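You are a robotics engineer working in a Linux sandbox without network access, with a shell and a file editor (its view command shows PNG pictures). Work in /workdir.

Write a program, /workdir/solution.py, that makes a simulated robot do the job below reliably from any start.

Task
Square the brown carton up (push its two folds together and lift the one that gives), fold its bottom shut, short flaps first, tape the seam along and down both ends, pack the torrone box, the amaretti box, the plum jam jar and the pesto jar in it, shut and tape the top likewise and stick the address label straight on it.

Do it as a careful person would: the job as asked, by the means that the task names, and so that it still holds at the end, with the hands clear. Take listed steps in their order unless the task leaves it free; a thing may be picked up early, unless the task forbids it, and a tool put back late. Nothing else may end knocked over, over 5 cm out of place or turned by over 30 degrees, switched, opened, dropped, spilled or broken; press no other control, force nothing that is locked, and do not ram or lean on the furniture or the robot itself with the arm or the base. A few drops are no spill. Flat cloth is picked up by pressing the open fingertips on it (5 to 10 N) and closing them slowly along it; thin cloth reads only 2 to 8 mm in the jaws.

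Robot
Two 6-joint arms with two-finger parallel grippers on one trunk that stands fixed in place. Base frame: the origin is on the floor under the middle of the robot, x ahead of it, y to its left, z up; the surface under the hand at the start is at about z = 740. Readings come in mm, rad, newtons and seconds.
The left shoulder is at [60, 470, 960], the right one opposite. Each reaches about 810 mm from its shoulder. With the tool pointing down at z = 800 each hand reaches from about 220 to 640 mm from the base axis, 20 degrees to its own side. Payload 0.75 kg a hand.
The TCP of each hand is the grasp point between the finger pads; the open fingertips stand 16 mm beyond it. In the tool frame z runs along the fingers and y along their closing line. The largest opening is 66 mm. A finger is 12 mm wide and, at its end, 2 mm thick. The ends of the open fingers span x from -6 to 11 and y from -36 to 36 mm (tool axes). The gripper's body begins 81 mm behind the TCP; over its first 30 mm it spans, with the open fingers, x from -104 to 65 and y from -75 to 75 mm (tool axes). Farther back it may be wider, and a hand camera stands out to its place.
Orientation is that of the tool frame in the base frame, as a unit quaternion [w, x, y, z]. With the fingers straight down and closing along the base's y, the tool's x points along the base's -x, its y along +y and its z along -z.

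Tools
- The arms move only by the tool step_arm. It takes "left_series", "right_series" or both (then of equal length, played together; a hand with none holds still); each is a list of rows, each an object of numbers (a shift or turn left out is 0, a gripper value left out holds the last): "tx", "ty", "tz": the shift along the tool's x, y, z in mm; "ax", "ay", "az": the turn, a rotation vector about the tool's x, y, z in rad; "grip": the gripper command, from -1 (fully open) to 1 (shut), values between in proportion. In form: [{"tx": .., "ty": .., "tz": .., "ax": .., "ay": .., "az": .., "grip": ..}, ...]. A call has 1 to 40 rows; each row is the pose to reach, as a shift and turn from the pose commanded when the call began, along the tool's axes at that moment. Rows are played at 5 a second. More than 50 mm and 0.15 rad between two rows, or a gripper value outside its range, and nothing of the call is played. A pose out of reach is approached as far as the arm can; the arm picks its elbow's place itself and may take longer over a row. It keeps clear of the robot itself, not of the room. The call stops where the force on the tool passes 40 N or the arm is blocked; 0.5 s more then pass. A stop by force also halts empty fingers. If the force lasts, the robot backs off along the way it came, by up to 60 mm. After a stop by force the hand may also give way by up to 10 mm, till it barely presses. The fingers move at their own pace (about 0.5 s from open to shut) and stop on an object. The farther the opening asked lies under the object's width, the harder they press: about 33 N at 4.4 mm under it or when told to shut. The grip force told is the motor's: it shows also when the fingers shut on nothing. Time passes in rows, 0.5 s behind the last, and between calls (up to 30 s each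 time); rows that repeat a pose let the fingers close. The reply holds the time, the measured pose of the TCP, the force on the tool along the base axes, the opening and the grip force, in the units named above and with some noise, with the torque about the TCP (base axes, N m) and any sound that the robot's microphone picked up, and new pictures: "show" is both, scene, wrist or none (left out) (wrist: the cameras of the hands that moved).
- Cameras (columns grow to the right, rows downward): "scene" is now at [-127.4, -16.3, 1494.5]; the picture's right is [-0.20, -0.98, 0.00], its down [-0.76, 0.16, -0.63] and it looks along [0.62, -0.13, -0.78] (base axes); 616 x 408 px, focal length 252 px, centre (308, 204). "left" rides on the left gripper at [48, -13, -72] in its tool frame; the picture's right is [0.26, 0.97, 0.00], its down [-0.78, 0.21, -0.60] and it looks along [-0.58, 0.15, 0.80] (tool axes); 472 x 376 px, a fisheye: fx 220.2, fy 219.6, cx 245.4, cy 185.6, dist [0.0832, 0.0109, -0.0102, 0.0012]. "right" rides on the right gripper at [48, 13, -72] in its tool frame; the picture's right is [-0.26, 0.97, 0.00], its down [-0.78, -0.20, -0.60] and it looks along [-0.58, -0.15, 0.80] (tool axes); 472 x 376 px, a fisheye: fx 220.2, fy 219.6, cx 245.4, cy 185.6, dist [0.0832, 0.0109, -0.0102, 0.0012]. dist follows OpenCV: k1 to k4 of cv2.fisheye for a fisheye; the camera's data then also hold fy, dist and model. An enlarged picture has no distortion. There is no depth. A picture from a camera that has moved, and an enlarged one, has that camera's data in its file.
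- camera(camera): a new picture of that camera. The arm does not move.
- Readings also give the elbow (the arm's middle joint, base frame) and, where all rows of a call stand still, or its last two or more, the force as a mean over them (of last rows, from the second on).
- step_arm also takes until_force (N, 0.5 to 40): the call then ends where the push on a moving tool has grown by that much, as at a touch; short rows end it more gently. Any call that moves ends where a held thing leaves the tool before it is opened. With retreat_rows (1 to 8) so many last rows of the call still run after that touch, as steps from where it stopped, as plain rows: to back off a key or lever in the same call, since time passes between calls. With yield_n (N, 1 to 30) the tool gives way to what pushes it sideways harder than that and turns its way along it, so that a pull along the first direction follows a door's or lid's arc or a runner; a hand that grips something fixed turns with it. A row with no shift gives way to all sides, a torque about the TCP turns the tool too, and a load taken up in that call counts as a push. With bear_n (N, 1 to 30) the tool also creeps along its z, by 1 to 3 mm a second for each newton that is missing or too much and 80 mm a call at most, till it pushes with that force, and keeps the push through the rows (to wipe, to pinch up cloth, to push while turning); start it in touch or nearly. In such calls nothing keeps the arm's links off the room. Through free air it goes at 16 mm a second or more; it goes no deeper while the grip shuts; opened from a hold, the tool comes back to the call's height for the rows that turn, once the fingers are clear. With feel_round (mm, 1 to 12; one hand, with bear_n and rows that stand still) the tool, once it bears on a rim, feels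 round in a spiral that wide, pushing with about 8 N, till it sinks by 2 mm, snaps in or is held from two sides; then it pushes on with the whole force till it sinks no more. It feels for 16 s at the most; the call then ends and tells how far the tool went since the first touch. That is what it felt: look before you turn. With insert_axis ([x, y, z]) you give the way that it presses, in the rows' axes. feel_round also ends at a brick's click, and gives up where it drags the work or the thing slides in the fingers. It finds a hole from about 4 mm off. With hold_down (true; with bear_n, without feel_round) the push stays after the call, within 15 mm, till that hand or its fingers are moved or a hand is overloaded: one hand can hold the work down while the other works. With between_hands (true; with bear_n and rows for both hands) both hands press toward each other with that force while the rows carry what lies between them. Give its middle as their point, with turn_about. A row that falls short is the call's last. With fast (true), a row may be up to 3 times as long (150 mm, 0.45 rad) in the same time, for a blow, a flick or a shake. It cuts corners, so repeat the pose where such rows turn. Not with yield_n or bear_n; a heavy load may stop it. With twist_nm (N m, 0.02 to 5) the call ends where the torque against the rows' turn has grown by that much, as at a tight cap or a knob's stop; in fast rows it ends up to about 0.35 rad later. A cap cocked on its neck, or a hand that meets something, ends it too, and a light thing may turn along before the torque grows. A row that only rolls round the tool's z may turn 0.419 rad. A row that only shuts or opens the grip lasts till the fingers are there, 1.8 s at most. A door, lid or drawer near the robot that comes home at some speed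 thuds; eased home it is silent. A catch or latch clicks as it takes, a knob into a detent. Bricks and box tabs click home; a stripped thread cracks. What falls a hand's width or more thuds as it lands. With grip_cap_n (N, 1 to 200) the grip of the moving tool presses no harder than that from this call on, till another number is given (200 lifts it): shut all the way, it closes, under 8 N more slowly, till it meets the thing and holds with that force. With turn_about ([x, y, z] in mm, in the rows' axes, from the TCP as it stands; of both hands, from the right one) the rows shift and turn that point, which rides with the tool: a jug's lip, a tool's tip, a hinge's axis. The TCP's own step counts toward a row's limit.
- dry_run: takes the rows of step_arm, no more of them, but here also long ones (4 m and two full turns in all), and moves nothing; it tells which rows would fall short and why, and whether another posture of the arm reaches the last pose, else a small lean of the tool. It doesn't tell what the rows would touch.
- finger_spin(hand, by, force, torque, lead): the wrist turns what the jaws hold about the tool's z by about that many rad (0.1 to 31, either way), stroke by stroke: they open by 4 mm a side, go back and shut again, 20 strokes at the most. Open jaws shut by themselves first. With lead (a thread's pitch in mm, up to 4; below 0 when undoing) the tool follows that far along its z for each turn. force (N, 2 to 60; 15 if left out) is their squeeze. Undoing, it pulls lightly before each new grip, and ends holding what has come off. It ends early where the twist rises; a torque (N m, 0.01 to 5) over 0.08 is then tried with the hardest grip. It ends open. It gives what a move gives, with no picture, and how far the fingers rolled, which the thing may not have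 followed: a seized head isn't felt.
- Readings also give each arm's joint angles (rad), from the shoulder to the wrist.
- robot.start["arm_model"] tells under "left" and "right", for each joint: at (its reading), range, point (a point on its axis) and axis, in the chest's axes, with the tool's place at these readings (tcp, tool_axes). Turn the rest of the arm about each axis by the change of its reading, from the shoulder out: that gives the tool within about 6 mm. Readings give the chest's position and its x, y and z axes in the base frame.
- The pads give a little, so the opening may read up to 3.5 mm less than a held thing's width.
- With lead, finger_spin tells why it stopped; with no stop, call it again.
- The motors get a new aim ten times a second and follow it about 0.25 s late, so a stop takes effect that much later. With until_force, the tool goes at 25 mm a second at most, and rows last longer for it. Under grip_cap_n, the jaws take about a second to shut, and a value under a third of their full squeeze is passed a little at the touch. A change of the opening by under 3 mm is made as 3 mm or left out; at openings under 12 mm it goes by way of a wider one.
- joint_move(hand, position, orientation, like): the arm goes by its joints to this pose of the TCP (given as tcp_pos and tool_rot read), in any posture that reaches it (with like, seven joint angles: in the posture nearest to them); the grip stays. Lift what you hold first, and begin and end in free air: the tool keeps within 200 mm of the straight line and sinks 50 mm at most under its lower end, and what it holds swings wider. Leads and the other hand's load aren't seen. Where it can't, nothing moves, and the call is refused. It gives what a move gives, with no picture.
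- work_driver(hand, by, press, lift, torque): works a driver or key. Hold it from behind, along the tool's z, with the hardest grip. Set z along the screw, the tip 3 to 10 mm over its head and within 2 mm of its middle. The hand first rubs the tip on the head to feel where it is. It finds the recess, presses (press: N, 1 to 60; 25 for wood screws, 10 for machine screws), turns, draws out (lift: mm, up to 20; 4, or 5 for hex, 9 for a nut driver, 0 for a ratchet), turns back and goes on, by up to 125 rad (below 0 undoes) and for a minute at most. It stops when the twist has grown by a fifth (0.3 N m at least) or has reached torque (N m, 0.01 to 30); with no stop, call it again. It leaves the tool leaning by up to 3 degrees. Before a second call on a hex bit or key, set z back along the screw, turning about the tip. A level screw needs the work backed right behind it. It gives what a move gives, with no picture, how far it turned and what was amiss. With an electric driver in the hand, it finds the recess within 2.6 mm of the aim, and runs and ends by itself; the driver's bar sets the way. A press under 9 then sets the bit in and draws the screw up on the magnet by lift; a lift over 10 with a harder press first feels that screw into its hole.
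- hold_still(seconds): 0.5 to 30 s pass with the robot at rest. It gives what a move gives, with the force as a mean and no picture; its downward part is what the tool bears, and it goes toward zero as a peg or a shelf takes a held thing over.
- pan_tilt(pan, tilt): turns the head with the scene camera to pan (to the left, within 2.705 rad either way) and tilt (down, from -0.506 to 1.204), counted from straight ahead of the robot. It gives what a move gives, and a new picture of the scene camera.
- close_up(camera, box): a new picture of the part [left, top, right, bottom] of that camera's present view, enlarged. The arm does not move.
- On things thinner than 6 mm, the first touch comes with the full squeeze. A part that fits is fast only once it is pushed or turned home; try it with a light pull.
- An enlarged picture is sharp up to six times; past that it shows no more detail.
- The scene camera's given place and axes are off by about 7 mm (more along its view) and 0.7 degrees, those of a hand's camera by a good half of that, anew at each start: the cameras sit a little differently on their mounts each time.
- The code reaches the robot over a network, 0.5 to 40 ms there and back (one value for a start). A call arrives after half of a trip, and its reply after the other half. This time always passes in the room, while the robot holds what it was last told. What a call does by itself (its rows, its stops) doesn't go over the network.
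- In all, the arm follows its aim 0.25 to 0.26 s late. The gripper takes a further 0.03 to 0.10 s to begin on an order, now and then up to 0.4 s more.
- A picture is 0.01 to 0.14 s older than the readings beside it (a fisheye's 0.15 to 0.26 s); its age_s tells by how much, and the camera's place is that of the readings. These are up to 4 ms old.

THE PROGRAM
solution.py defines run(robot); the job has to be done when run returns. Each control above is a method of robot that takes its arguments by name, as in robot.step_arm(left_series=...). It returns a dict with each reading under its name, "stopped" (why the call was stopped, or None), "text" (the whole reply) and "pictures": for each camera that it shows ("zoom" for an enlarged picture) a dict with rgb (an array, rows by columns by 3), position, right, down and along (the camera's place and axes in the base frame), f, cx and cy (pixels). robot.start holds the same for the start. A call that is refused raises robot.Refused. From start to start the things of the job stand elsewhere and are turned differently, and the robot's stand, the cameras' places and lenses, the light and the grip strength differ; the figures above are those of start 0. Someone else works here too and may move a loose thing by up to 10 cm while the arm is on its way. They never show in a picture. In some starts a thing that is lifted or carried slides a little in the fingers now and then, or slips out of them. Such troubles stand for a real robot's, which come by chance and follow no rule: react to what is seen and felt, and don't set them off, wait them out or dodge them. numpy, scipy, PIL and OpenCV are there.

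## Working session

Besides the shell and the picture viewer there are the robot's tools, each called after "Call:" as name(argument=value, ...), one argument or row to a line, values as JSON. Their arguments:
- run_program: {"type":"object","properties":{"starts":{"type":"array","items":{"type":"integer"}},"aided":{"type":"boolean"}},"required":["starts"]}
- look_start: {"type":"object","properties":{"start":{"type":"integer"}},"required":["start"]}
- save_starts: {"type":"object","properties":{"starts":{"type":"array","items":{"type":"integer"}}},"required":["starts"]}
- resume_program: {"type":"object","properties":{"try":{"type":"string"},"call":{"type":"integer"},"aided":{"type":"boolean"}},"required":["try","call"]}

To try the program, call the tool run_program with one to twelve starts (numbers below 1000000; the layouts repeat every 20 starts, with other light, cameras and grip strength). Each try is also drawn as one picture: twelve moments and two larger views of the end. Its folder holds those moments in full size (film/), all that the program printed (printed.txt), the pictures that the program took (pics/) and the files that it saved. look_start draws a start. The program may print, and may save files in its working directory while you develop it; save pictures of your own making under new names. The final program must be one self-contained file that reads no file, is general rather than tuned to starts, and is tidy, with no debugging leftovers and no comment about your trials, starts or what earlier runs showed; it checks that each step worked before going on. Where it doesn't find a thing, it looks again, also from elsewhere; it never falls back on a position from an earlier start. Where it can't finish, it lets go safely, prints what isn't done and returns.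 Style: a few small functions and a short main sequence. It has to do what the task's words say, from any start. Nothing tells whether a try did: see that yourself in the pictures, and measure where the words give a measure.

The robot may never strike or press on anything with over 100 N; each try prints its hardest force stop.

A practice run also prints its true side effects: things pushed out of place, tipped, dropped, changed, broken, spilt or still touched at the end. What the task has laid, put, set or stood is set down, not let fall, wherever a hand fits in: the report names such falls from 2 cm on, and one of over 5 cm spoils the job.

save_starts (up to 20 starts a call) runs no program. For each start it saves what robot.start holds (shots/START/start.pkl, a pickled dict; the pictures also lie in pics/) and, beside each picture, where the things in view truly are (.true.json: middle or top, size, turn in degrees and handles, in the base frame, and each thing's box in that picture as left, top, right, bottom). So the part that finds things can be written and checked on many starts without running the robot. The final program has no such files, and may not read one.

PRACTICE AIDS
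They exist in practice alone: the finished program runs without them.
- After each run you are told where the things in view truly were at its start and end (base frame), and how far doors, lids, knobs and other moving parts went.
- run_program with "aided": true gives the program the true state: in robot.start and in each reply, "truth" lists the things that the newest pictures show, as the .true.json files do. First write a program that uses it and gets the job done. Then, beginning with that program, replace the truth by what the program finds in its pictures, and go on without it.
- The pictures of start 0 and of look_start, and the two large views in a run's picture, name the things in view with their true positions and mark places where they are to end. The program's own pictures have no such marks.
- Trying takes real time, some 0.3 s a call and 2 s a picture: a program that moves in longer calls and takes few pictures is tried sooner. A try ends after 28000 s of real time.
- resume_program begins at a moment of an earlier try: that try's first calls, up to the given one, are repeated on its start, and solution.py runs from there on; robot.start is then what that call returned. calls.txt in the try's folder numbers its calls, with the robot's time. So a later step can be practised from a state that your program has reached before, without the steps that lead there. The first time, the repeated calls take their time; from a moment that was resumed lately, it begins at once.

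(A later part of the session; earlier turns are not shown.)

View /workdir/v/a.png

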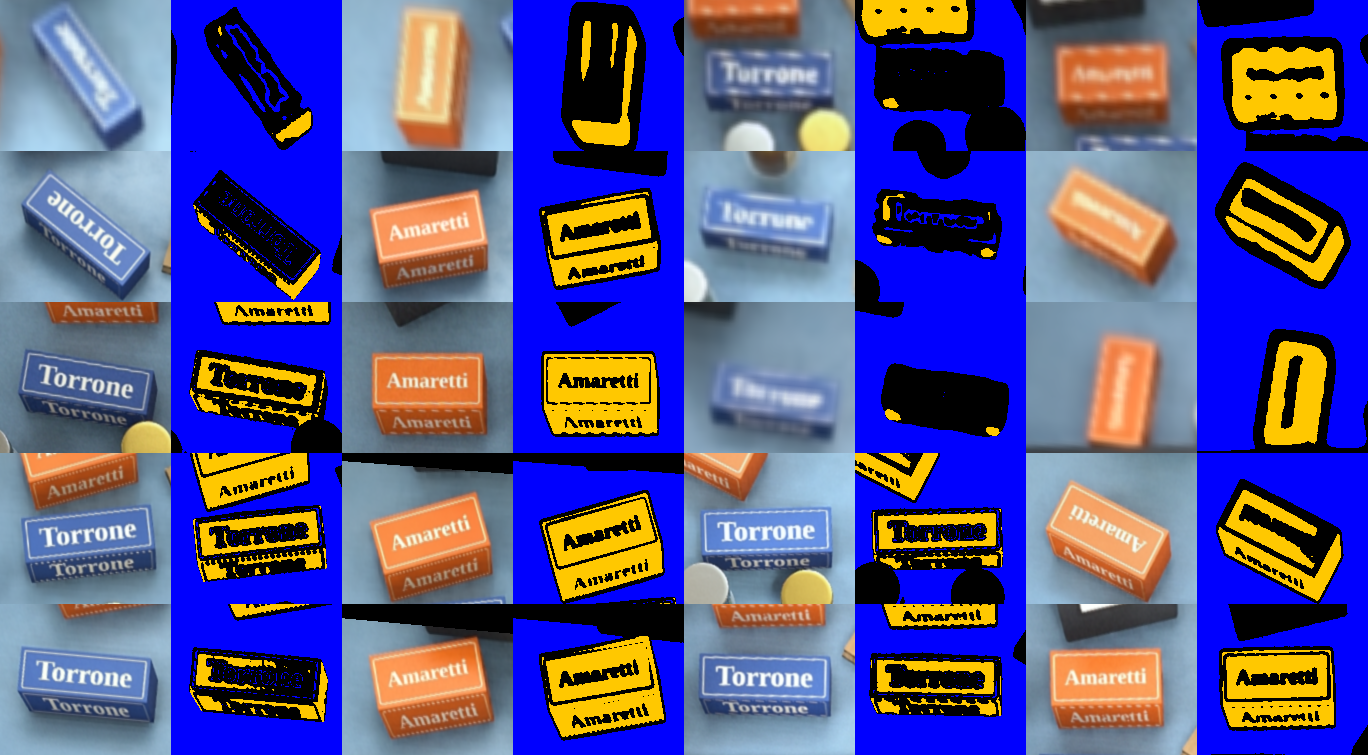

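```bash
cd /workdir && ls && wc -l src/*.py dev/*.py && cat build.sh && cat src/p1.py src/p2.py
```

```text
build.sh
dev
last.sh
mont.py
pics
runs
shots
solution.py
src
start0
state
v
   139 src/p1.py
   176 src/p2.py
   216 src/p3.py
   144 src/p4.py
   210 src/p5.py
    81 src/p6.py
    81 dev/base.py
    49 dev/calib.py
    40 dev/fake.py
    23 dev/fitarm.py
    20 dev/geo.py
    18 dev/gunx.py
    78 dev/harness.py
    18 dev/lay.py
   164 dev/motion.py
    21 dev/plot.py
   966 dev/sol.py
     9 dev/t1.py
    48 dev/t2.py
    26 dev/t3.py
    22 dev/t4.py
    10 dev/t5.py
    18 dev/t6.py
    17 dev/t7.py
    17 dev/t8.py
    18 dev/tcal.py
    22 dev/tfind.py
    70 dev/vision.py
  2721 total
#!/bin/bash
cd /workdir; cat src/p*.py > dev/sol.py; python3 -m py_compile dev/sol.py
"""Makes up a carton, packs it, tapes it shut and labels it.

Lengths are in mm and angles in degrees, except joint angles (rad). Poses are 4 x 4 matrices; the pose of a hand
is that of the point between its fingertips.
"""
from collections import namedtuple
from functools import cache, cached_property
from itertools import pairwise, product

import cv2
import numpy as np
from numpy.linalg import inv, norm
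from scipy.spatial.transform import Rotation

TABLE = 740.0


class Trouble(Exception):
    """A step did not come out as it should."""


def check(ok, what):
    if not ok:
        raise Trouble(what)


# ------------------------------------------------------------------------------------------------------ geometry

Part = namedtuple('Part', 'pose half sides')


def vec(*values):
    return np.array(values, float)


def unit(v):
    return v / norm(v, axis=-1, keepdims=True)


def at(x=0.0, y=0.0, z=0.0):
    return vec([1, 0, 0, x], [0, 1, 0, y], [0, 0, 1, z], [0, 0, 0, 1])


def turned(x=0.0, y=0.0, z=0.0):
    """The turn by this rotation vector."""
    pose = np.eye(4)
    pose[:3, :3] = cv2.Rodrigues(np.radians(vec(x, y, z)))[0]
    return pose


def rx(angle):
    return turned(x=angle)


def ry(angle):
    return turned(y=angle)


def rz(angle):
    return turned(z=angle)


def axes(x, y, z, origin=(0, 0, 0)):
    pose = at(*origin)
    pose[:3, :3] = Rotation.from_matrix(np.c_[x, y, z]).as_matrix()
    return pose


def spot(x, y, yaw=0.0):
    """A pose on the table."""
    return at(x, y, TABLE) @ rz(yaw)


def apply(pose, points):
    return np.asarray(points, float) @ pose[:3, :3].T + pose[:3, 3]


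def difference(a, b):
    """Shift and turn from pose a to pose b, along the base axes."""
    return b[:3, 3] - a[:3, 3], np.degrees(cv2.Rodrigues(b[:3, :3] @ a[:3, :3].T)[0].ravel())


def distance(a, b):
    return norm(a[:3, 3] - b[:3, 3])


def blend(a, b, share):
    shift, turn = difference(a, b)
    pose = turned(*turn * share) @ a
    pose[:3, 3] = a[:3, 3] + shift * share
    return pose


def subdivide(paths, step, angle):
    """Cuts paths of equally many poses into common steps of at most this length and angle."""
    steps = [[] for _ in paths]
    for legs in zip(*map(pairwise, paths)):
        count = 1 + int(max(max(norm(s) / step, norm(t) / angle) for s, t in (difference(*leg) for leg in legs)))
        for poses, leg in zip(steps, legs):
            poses += [blend(*leg, (i + 1) / count) for i in range(count)]
    return steps


def wrapped(angle, period=360.0):
    return (angle + period / 2) % period - period / 2


def block(pose, x, y, z, sides=4):
    """A box over these ranges of the pose's axes; with many sides, a cylinder along z."""
    ranges = vec(x, y, z)
    return Part(pose @ at(*ranges.mean(1)), np.ptp(ranges, axis=1) / 2, sides)


def disc(pose, radius, z):
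    return block(pose, (-radius, radius), (-radius, radius), z, 24)


def grid(*values):
    return vec(*product(*values))


def span(low, high, step):
    return np.linspace(low, high, 1 + int(np.ceil(abs(high - low) / step)))


def gaps(points, parts):
    """Distance of each point from the nearest part, below zero inside it."""
    nearest = np.full(len(points), np.inf)
    for pose, half, sides in parts:
        local = np.abs((points - pose[:3, 3]) @ pose[:3, :3])
        beyond = local - half if sides == 4 else np.c_[norm(local[:, :2], axis=1), local[:, 2]] - half[1:]
        nearest = np.minimum(nearest, norm(np.maximum(beyond, 0), axis=1) + np.minimum(beyond.max(1), 0))
    return nearest


def corners(parts):
    return np.concatenate([apply(pose, grid(*[(-1, 1)] * 3) * half) for pose, half, _ in parts])


# ---------------------------------------------------------------------------------------------------------- arms

JOINTS = [0, 1, 3, 4, 5, 6]
TIP = at(3, 0, 16)
DOWN = ry(180)
SAG = vec(0, -1.88, -2, -13, -10, 0) / 1000
FRICTION = vec(4.3, 4.2, 2, 3, 3, 7.3) / 1000
LOAD_FRICTION = vec(0, 0.85, 1.3, 0, 0, 0) / 1000
TABLE_TOP = block(at(), (150, 900), (-1100, 700), (600, TABLE))
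TRUNK = block(at(), (-300, 172), (-800, 800), (600, 838))


@cache
def hand_points(width):
    """Points on the outside of the hand at this opening, from the fingertips."""
    fingers = [(x, side * (width / 2 + y), -back) for back in span(0, 86, 9) for side in (-1, 1)
               for x in (-5 - min(0.35 * back, 25), 5 + min(0.004 * back ** 2, 20))
               for y in (0.096 * back, 2 + min(0.42 * back, 25))]
    rail = grid((-21, 15), span(-76, 76, 19), (-116, -88))
    cameras = np.r_[grid((37, 57), (-23, 23), (-106, -86)), grid((-115, -89, -63), (-22, 0, 22), (-159, -135, -111))]
    return np.r_[fingers, rail, cameras, grid((-33, 27), (-28, 28), span(-236, -116, 24))]


class Arm:
    """Kinematics of one arm, with its calibration and with the give of its soft joints."""

    def __init__(self, name, start):
        model, chest = start['arm_model'][name], vec(*start['chest position'])
        self.name, self.side = name, 1 if name == 'left' else -1
        self.zero, self.range = vec(*model['at'])[JOINTS], vec(*model['range'])[JOINTS]
        self.points, self.axes = vec(*model['point'])[JOINTS] + chest, unit(vec(*model['axis'])[JOINTS])
        self.tip = axes(*model['tool_axes'], chest + model['tcp']) @ TIP
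        self.errors = np.zeros(17)
        self.mass, self.mass_at = 0.0, np.zeros(3)
        self.read(start)
        self.command = self.q + self.lead(self.q, 0)
        self.note_free()

    def read(self, reply):
        self.q = vec(*reply[self.name + '_joint angles'])[JOINTS]
        self.width = reply[self.name + '_gripper_width']

    def chain(self, q):
        """Pose of the hand by the plain model, and a point and the direction of each joint's axis."""
        pose, points, directions = np.eye(4), [], []
        for point, axis, angle in zip(self.points, self.axes, q - self.zero):
            points.append(pose[:3, :3] @ point + pose[:3, 3])
            directions.append(pose[:3, :3] @ axis)
            joint = np.eye(4)
            joint[:3, :3] = cv2.Rodrigues(axis * angle)[0]
            joint[:3, 3] = point - joint[:3, :3] @ point
            pose = pose @ joint
        return pose @ self.tip, vec(*points), vec(*directions)

    def mount(self, errors):
        return at(*self.points[0] + errors[6:9]) @ turned(*errors[9:11]) @ at(*-self.points[0])

    def true_pose(self, q, errors):
        """errors: six joint offsets, shift and tilt of the arm's mount, shift and turn of its camera."""
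        return self.mount(errors) @ self.chain(q + np.radians(errors[:6]))[0]

    def camera_fix(self, q, errors):
        """What takes the told place of the hand's camera to its true place."""
        lens = at(45, 0, -88)
        return self.true_pose(q, errors) @ lens @ at(*errors[11:14]) @ turned(*errors[14:]) @ inv(
            self.chain(q)[0] @ lens)

    @property
    def pose(self):
        return self.true_pose(self.q, self.errors)

    def joints_for(self, pose, q):
        """Joint angles near q that give this pose, whatever their limits; None where it is out of reach."""
        goal, offsets = inv(self.mount(self.errors)) @ pose, np.radians(self.errors[:6])
        q = q + offsets
        for _ in range(40):
            now, points, directions = self.chain(q)
            shift, turn = difference(now, goal)
            miss = np.r_[shift, 200 * np.radians(turn)]
            if norm(miss) < 0.05:
                break
            slopes = np.c_[np.cross(directions, now[:3, 3] - points), 200 * directions]
            step = np.linalg.solve(slopes @ slopes.T + 25 * np.eye(6), slopes @ miss)
            q = q + step * min(1, 0.4 / np.abs(step).max())
        return q - offsets if norm(miss) < 1.5 else None

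    def slack(self, q):
        return np.minimum(q - self.range[:, 0], self.range[:, 1] - q).min(-1)

    def follow(self, poses, q):
        """Joint angles along the poses from q on; None where the arm cannot follow."""
        track = []
        for pose in poses:
            q = self.joints_for(pose, q)
            if q is None or self.slack(q) < 0.02:
                return None
            track.append(q)
        return vec(*track)

    def postures(self, pose):
        """The joint angles that give this pose: with the wrist bent one way or the other."""
        x, y, z = apply(pose, (0, 0, -216)) - self.points[1]
        for roll, bend in product((0, 1.5, -1.5), (1.2, -1.2)) if norm((x, y, z)) < 610 else ():
            q = self.joints_for(pose, vec(np.arctan2(y, x) * self.axes[0, 2], 0.2, 1.7, roll, bend, 0))
            if q is not None and self.slack(q * (1, 1, 1, 0, 0, 0)) > 0.02:
                flipped = q * (1, 1, 1, 1, -1, 1) + (0, 0, 0, np.pi, 0, np.pi)
                return [q for q in wrapped(vec(q, flipped), 2 * np.pi) if self.slack(q) > 0.02]
        return []

    def best_posture(self, path):
        """Cost and joint angles of the posture at the start of the path that follows it most easily."""
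        options = [(np.inf, None)]
        for q in self.postures(path[0]):
            track = self.follow(subdivide([[path[0], *path]], 40, 12)[0], q)
            if track is not None:
                strain = 30 * max(0, 0.25 - self.slack(track).min()) + 20 * max(0, 0.3 - np.abs(track[:, 4]).min())
                options.append((strain + np.abs(q - self.q).sum() / 2, q))
        return min(options, key=lambda option: option[0])

    def reaches(self, *path):
        return self.best_posture(path)[1] is not None

    def lead(self, q, heading):
        """How far the command must lead the joints against gravity, and against friction when heading either way."""
        pose, points, directions = self.chain(q)
        torque = np.zeros(6)
        for centre, count, mass in ((points[2], 2, 1.2), (points[4], 4, 1.0), (apply(pose, (-18, 0, -126)), 6, 0.8),
                                    (apply(pose, self.mass_at), 6, self.mass)):
            torque[:count] -= mass * 9.81e-3 * np.cross(directions[:count], centre - points[:count])[:, 2]
        return SAG * torque + heading * (FRICTION + LOAD_FRICTION * np.abs(torque))

    def plan(self, poses):
        """For each pose the joint command, and the way that each joint is heading there."""
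        q = self.q if self.aim is None else self.joints_for(self.aim, self.q)
        track = None if q is None else self.follow(poses, q)
        check(track is not None, f'the {self.name} arm cannot follow its path')
        heading, plan = self.heading, []
        for before, after in pairwise([q, *track]):
            heading = np.clip(heading + (after - before) / 0.002, -1, 1)
            plan.append((after + self.lead(after, heading), heading))
        return plan

    def tcp(self, q):
        return self.chain(q)[0] @ inv(TIP)

    def rows(self, plan):
        origin = inv(self.tcp(self.command))
        moves = (difference(at(), origin @ self.tcp(command)) for command, _ in plan)
        return [dict(zip(('tx', 'ty', 'tz', 'ax', 'ay', 'az'), np.r_[shift, np.radians(turn)].tolist()))
                for shift, turn in moves]

    def note_free(self):
        """The hand touches nothing, so its command lies within the joints' friction of where it is."""
        low, high = self.lead(self.q, -1), self.lead(self.q, 1)
        lead = np.clip(self.command - self.q, low, high)
        self.command, self.heading, self.aim = self.q + lead, (2 * lead - low - high) / (high - low), None

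    def body(self, q):
        """Points on the arm, and the thickness round each."""
        joints = self.chain(q)[1]
        links = np.r_[np.linspace(joints[1], joints[2], 8)[4:], np.linspace(joints[2], joints[4], 8)]
        hand = apply(self.true_pose(q, self.errors), hand_points(round(self.width)))
        return np.r_[links, hand], np.r_[np.full(len(links), 34), np.zeros(len(hand))]

    def parts(self):
        """The arm as it stands, in boxes."""
        _, joints, (_, across, *_) = self.chain(self.q)
        pose, w = self.pose, self.width / 2
        links = [block(axes(across, np.cross(unit(b - a), across), unit(b - a), a), (-32, 32), (-32, 32),
                       (-25, norm(b - a) + 25)) for a, b in (joints[[1, 2]], joints[[2, 4]])]
        fingers = [block(pose, x, side * vec(w, w + y), z) for side in (-1, 1) for x, y, z in (
            ((-13, 8), 12, (-22, 0)), ((-22, 15), 22, (-48, -22)), ((-30, 25), 28, (-88, -48)))]
        return [*links, *fingers, block(pose, (-21, 15), (-76, 76), (-116, -88)),
                block(pose, (-115, 27), (-24, 24), (-160, -111)), block(pose, (-35, 30), (-35, 35), (-240, -116))]
```

```bash
cd /workdir && cat src/p3.py src/p4.py
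```

```text
# -------------------------------------------------------------------------------------------------------- vision

TABLE_COLOUR = vec(120, 148, 168)
Edges = namedtuple('Edges', 'owner local points outward outer')


class Style(namedtuple('Style', 'inside outside step inner_reach', defaults=(None, 4, 0))):
    """How a thing looks: its colours, those beside it (None: any other), the spacing of points on its outline,
    and within what reach the edges between its own parts are trusted."""

    def around(self, colour):
        return self.outside(colour) if self.outside else anything(colour) & ~self.inside(colour)


def warmth(colour):
    return np.log((colour[..., 0] + 6) / (colour[..., 2] + 6))


def greenness(colour):
    return np.log((colour[..., 1] + 6) / np.sqrt((colour[..., 0] + 6) * (colour[..., 2] + 6)))


def is_table(colour):
    return (np.abs(warmth(colour) + 0.44) < 0.26) & (greenness(colour) > -0.02) & (colour[..., 2] > 60)


def off_table(colour):
    return anything(colour) & ~is_table(colour)


def is_card(colour):
    return (np.abs(warmth(colour) - 0.62) < 0.38) & (greenness(colour) > -0.05) & (colour[..., 0] > 40)


def is_red(colour):
    return (warmth(colour) > 0.45) & (greenness(colour) < -0.2 * warmth(colour))


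def is_orange(colour):
    return (warmth(colour) > 0.75) & (np.abs(greenness(colour)) < 0.2 * warmth(colour))


def is_blue(colour):
    return warmth(colour) < -0.72


def is_white(colour):
    return (np.abs(warmth(colour) - 0.05) < 0.2) & (colour.min(-1) > 140)


def is_lid(colour):
    return (warmth(colour) > -0.16) & (colour[..., 1] > 70)


def anything(colour):
    return np.isfinite(colour[..., 0])


class Picture:
    """A picture with its camera's place; fix corrects the place that the robot told."""

    def __init__(self, data, fix, balance=1.0):
        self.data, self.balance = data, balance
        self.told = axes(data['right'], data['down'], data['along'], data['position'])
        self.pose = fix @ self.told

    @cached_property
    def image(self):
        return cv2.GaussianBlur((self.data['rgb'] * self.balance).astype(np.float32), (0, 0), 0.7)

    @property
    def eye(self):
        return self.pose[:3, 3]

    def pixels(self, points):
        x, y, z = np.moveaxis((points - self.eye) @ self.pose[:3, :3], -1, 0)
        data, scale = self.data, 1 / np.maximum(z, 1e-3)
        if data.get('model') == 'fisheye':
            radius = np.hypot(x, y) + 1e-9
            angle = np.minimum(np.arctan2(radius, z), 1.5)
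            scale = angle * np.polyval([*data['dist'][::-1], 1], angle ** 2) / radius
        return np.stack([data['cx'] + data['f'] * x * scale, data['cy'] + data.get('fy', data['f']) * y * scale], -1)

    def colours(self, points):
        """The colours at which a table of points is seen; NaN outside the picture."""
        pixels = (self.pixels(points) - 0.5).astype(np.float32)
        return cv2.remap(self.image, pixels, None, cv2.INTER_LINEAR, borderValue=(np.nan,) * 3)

    def from_above(self, xs, ys, z=TABLE):
        return self.colours(np.stack(np.broadcast_arrays(xs[:, None], ys, z), -1))


@cache
def prism(sides):
    """Face normals of the prism whose faces lie at distance 1, and its edges with the two faces of each."""
    angles = np.arange(sides) * 2 * np.pi / sides
    normals = np.r_[np.c_[np.cos(angles), np.sin(angles), 0 * angles], [(0, 0, 1), (0, 0, -1)]]
    corners = apply(rz(180 / sides), normals[:sides]) / np.cos(np.pi / sides)
    top, bottom, edges = corners + (0, 0, 1), corners - (0, 0, 1), []
    for i in range(sides):
        edges += [(top[i - 1], top[i], i, sides), (bottom[i - 1], bottom[i], i, sides + 1),
                  (top[i], bottom[i], i, (i + 1) % sides)]
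    return normals, edges


def first_hit(eye, points, parts):
    """Share of the way from the eye to each point at which a part is first met; inf where none is."""
    hit = np.full(len(points), np.inf)
    for pose, half, sides in parts:
        faces = pose[:3, :3] / half @ prism(sides)[0].T
        slope = (points - eye) @ faces + 1e-12
        share = (1 - (eye - pose[:3, 3]) @ faces) / slope
        near, far = np.where(slope < 0, share, 0).max(1), np.where(slope > 0, share, np.inf).min(1)
        hit = np.where(near < far, np.minimum(hit, near), hit)
    return hit


def on_parts(parts, owner, local):
    poses = vec(*(part.pose for part in parts))[owner]
    return np.einsum('nij,nj->ni', poses[:, :3, :3], local) + poses[:, :3, 3]


def outline(parts, eye, step, hidden_by=()):
    """Visible points on the parts' outlines; outer marks those with none of the parts behind them."""
    found = []
    for number, (pose, half, sides) in enumerate(parts):
        normals, edges = prism(sides)
        view = apply(inv(pose), eye)
        facing = normals @ (view / half) > 1
        for a, b, one, other in edges:
            a, b = a * half, b * half
            if facing[one] != facing[other] and (sides > 4 or norm(b - a) > 6):
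                count = 1 + int(norm(b - a) / step)
                out = unit(np.cross(b - a, a - view))
                out = pose[:3, :3] @ out * np.sign(out @ a)
                found += [(number, a + (b - a) * (i + 0.5) / count, out) for i in range(count)]
    owner, local, outward = map(np.array, zip(*found))
    points = on_parts(parts, owner, local)
    hit = first_hit(eye, points + 0.3 * outward, parts)
    outer = np.isinf(hit) & np.isinf(first_hit(eye, points + 5 * outward, parts))
    seen = (hit > 1) & (first_hit(eye, points, hidden_by) > 1)
    return Edges(owner[seen], local[seen], points[seen], outward[seen], outer[seen])


def colour_steps(picture, edges, reach, style):
    """For each edge point the offset in mm and the strength of the sharpest fitting colour step within reach."""
    check(len(edges.points), 'a thing is hidden')
    quarter = np.median(norm(edges.points - picture.eye, axis=1)) / picture.data['f'] / 4
    count = 10 + int(max(6, reach / quarter))
    offsets = np.arange(-count, count + 1) * quarter
    colours = picture.colours(edges.points[:, None] + offsets[:, None] * edges.outward[:, None])
    within, beyond = colours[:, :-20], colours[:, 20:]
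    strength = np.sum((colours[:, 7:-13] - colours[:, 13:-7]) * unit(within - beyond + 1e-3), 2)
    fitting = style.inside(within) & np.where(edges.outer[:, None], style.around(beyond), style.inside(beyond))
    strength = np.where(fitting & np.isfinite(strength), strength, 0)
    return offsets[10:-10][strength.argmax(1)], strength.max(1)


def edge_planes(picture, parts, reach, style, hidden_by=()):
    """The edges found near the parts' outline, each as the normal of a plane through the camera, in its axes."""
    edges = outline(parts, picture.eye, style.step, hidden_by)
    offset, strength = colour_steps(picture, edges, reach, style)
    good = (strength > 4) & (edges.outer | (reach < style.inner_reach))
    rays = edges.points - picture.eye
    normals = edges.outward - rays * (offset / np.sum(rays ** 2, 1))[:, None]
    return edges.owner[good], edges.local[good], normals[good] @ picture.pose[:3, :3]


def plane_misses(pose, parts, owner, local, normals):
    return np.sum((on_parts(parts, owner, local) - pose[:3, 3]) @ pose[:3, :3] * normals, 1)


def robust_solve(misses, x, prior, spread, scale):
    """A few Gauss-Newton steps in which misses beyond scale count less and less."""
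    for _ in range(3):
        now = misses(x)
        slopes = vec(*(misses(x + nudge) - now for nudge in 0.01 * np.eye(len(x)))) / 0.01
        weighted = slopes / (1 + (now / scale) ** 2)
        x = x - np.linalg.solve(weighted @ slopes.T + np.diag(spread ** -2.0),
                                weighted @ now + (x - prior) / spread ** 2)
    return x


def fit(shape, x, spread, pictures, style, hidden_by, reaches=(14, 7, 3.5, 2.5)):
    """Fits shape(x) to the edges in the pictures; returns x and the share of its visible outline that is confirmed."""
    def misses(x):
        parts = shape(x)
        return np.concatenate([plane_misses(picture.pose, parts, *planes) for picture, planes in zip(pictures, found)])

    prior = x
    for reach in reaches:
        found = [edge_planes(picture, shape(x), reach, style, hidden_by) for picture in pictures]
        x = robust_solve(misses, x, prior, spread, reach / 4)
    confirmed, expected = 0, 0
    for picture in pictures:
        edges = outline(shape(x), picture.eye, style.step, hidden_by)
        offset, strength = colour_steps(picture, edges, 4, style)
        confirmed += np.sum(edges.outer & (strength > 4) & (np.abs(offset) < 2.5))
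        expected += np.sum(edges.outer & anything(picture.colours(edges.points[None])[0]))
    return x, confirmed / max(expected, 25)


def sweep(picture, shape, x, places, turns, style):
    """Tries shape(x) at these places with these yaws, and returns the x at which its outline suits best."""
    options = []
    for turn in turns:
        trial = np.r_[places.mean(0), turn, x[3:]]
        edges = outline(shape(trial), picture.eye, 2 * style.step)
        points, outward = edges.points[edges.outer], edges.outward[edges.outer] * style.step
        moved = points + np.c_[places - trial[:2], np.zeros(len(places))][:, None]
        score = np.mean([style.inside(picture.colours(moved - margin * outward))
                         & style.around(picture.colours(moved + margin * outward)) for margin in (0.75, 1.75)], (0, 2))
        options.append((score.max(), np.r_[places[score.argmax()], trial[2:]]))
    return max(options, key=lambda option: option[0])[1]


# -------------------------------------------------------------------------------------------------------- things

LENGTH, WIDTH, CARD, FLAP = 230.0, 160.0, 3.5, 81.5
LONG_WALL, SHORT_WALL = 55.6, 52.0
NEAR, RIGHT, FAR, LEFT = range(4)
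HUB = at(-104.5, 59.5)
LABEL_HEIGHT = 75.0


class Thing:
    """Something on the table. Its state x begins with its place and its yaw.

    solid gives the room that it takes up, visible the parts to look for, screens those that may hide them.
    """
    spread = vec(30, 30, 15)
    turns = span(-90, 80, 10)
    region = (205, 680), (-220, 560)
    enough = 0.4
    held = False

    def __init__(self, name, style, size=(0, 0, 0)):
        self.name, self.style, self.size, self.x = name, style, vec(*size), None

    def first_guess(self):
        return np.zeros(3)

    @property
    def pose(self):
        return spot(*self.x[:3])

    def put(self, pose):
        self.x[:3] = *pose[:2, 3], np.degrees(np.arctan2(pose[1, 0], pose[0, 0]))

    def solid(self, x):
        length, width, height = self.size
        return [block(spot(*x[:3]), (-length / 2, length / 2), (-width / 2, width / 2), (0, height))]

    def visible(self, x):
        return self.solid(x)

    def screens(self, x):
        return []


class Jar(Thing):
    turns = [0]

    def solid(self, x):
        return [disc(spot(*x[:3]), 27, (0, 60))]

    def visible(self, x):
        return [disc(spot(*x[:3]), 23.5, (59.5, 60))]


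class Label(Thing):
    turns = span(-50, 50, 10)
    region = (400, 720), (-100, 350)

    def solid(self, x):
        return [block(spot(*x[:3]), (-57, 57), (-38, 38), (LABEL_HEIGHT, LABEL_HEIGHT + 0.2))]


class Feeder(Thing):
    turns = span(-45, 40, 8)
    region = (430, 740), (-100, 350)


class Leaflet(Thing):
    """The sheet that leans at the back of the table; its place is the middle of its foot."""
    turns = span(-15, 15, 5)
    region = (480, 840), (-480, 120)
    enough = 0.15

    def solid(self, x):
        return [block(spot(*x[:3]) @ ry(27), (0, 100), (-210, 210), (0, 297))]

    def visible(self, x):
        return [block(spot(*x[:3]) @ ry(27), (0, 2), (-210, 210), (0, 120))]


class Gun(Thing):
    """Its place is that of its hub. Its own frame lies in the roller, x from the handle to the roller, z to the hub."""
    turns = span(-50, 70, 6)
    region = (320, 700), (-820, -200)

    def frame(self, x):
        return spot(*x[:3]) @ at(z=29) @ inv(HUB)

    def solid(self, x):
        return self.dull_parts(self.frame(x)) + self.red_parts(self.frame(x))

    def visible(self, x):
        return self.red_parts(self.frame(x))

    def screens(self, x):
        return self.dull_parts(self.frame(x))

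    @staticmethod
    def red_parts(frame):
        return [disc(frame @ HUB, 37, (24, 24.5)), block(frame, (-295, -166), (23, 44), (-18, 18))]

    @staticmethod
    def dull_parts(frame):
        return [disc(frame @ HUB, 54.5, (-25, 23.5)), disc(frame, 12, (-25, 25)),
                block(frame, (-170, 0), (-5, 45), (-29, -25))]


class Carton(Thing):
    """x goes on with the angle of its walls and those of its four upper flaps, counted inward from straight up.

    Lying, its place is the middle of the wall underneath; standing, it is its own middle, with y along the seam.
    """
    spread = vec(30, 30, 15, 1e-3, 1e-3, 1e-3, 1e-3, 1e-3)
    turns = span(-48, 48, 6)
    region = (260, 560), (-380, 80)
    enough = 0.45
    stance = 'lying'

    def first_guess(self):
        return vec(0, 0, 0, 2, 0, 0, 0, 0)

    def middle(self, x):
        if self.stance == 'lying':
            return spot(*x[:3]) @ at(z=CARD) @ rx(-x[3]) @ at(y=-WIDTH / 2) @ rx(x[3]) @ ry(-90)
        return spot(*x[:3]) @ at(z=LONG_WALL + (FLAP if self.stance == 'inverted' else CARD / 2))

    def walls(self, x):
        """For each wall its half length and height, and its frame: x along it, y inward, z up."""
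        side = apply(rz(x[3]), (0, -WIDTH / 2, 0))
        corners = [vec(0, end * LENGTH / 2, 0) + way * side for end, way in ((1, -1), (-1, -1), (-1, 1), (1, 1))]
        return [(norm(b - a) / 2, height, self.middle(x) @ at(*(a + b) / 2) @ rz(np.degrees(
            np.arctan2(*(b - a)[1::-1]))) @ at(y=-CARD / 2))
            for (a, b), height in zip(pairwise(corners + corners[:1]), [LONG_WALL, SHORT_WALL] * 2)]

    def solid(self, x):
        parts, card = [], (-CARD / 2, CARD / 2)
        for (length, height, frame), angle in zip(self.walls(x), x[4:]):
            below = 90 if self.stance == 'upright' else 0
            parts += [block(frame, (-length - 1.5, length + 1.5), card, (-height, height))]
            parts += [block(hinge, (1.5 - length, length - 1.5), card, (0, FLAP)) for hinge in (
                frame @ at(z=height) @ rx(-angle), frame @ ry(180) @ at(z=height) @ rx(-below))]
        return parts
```

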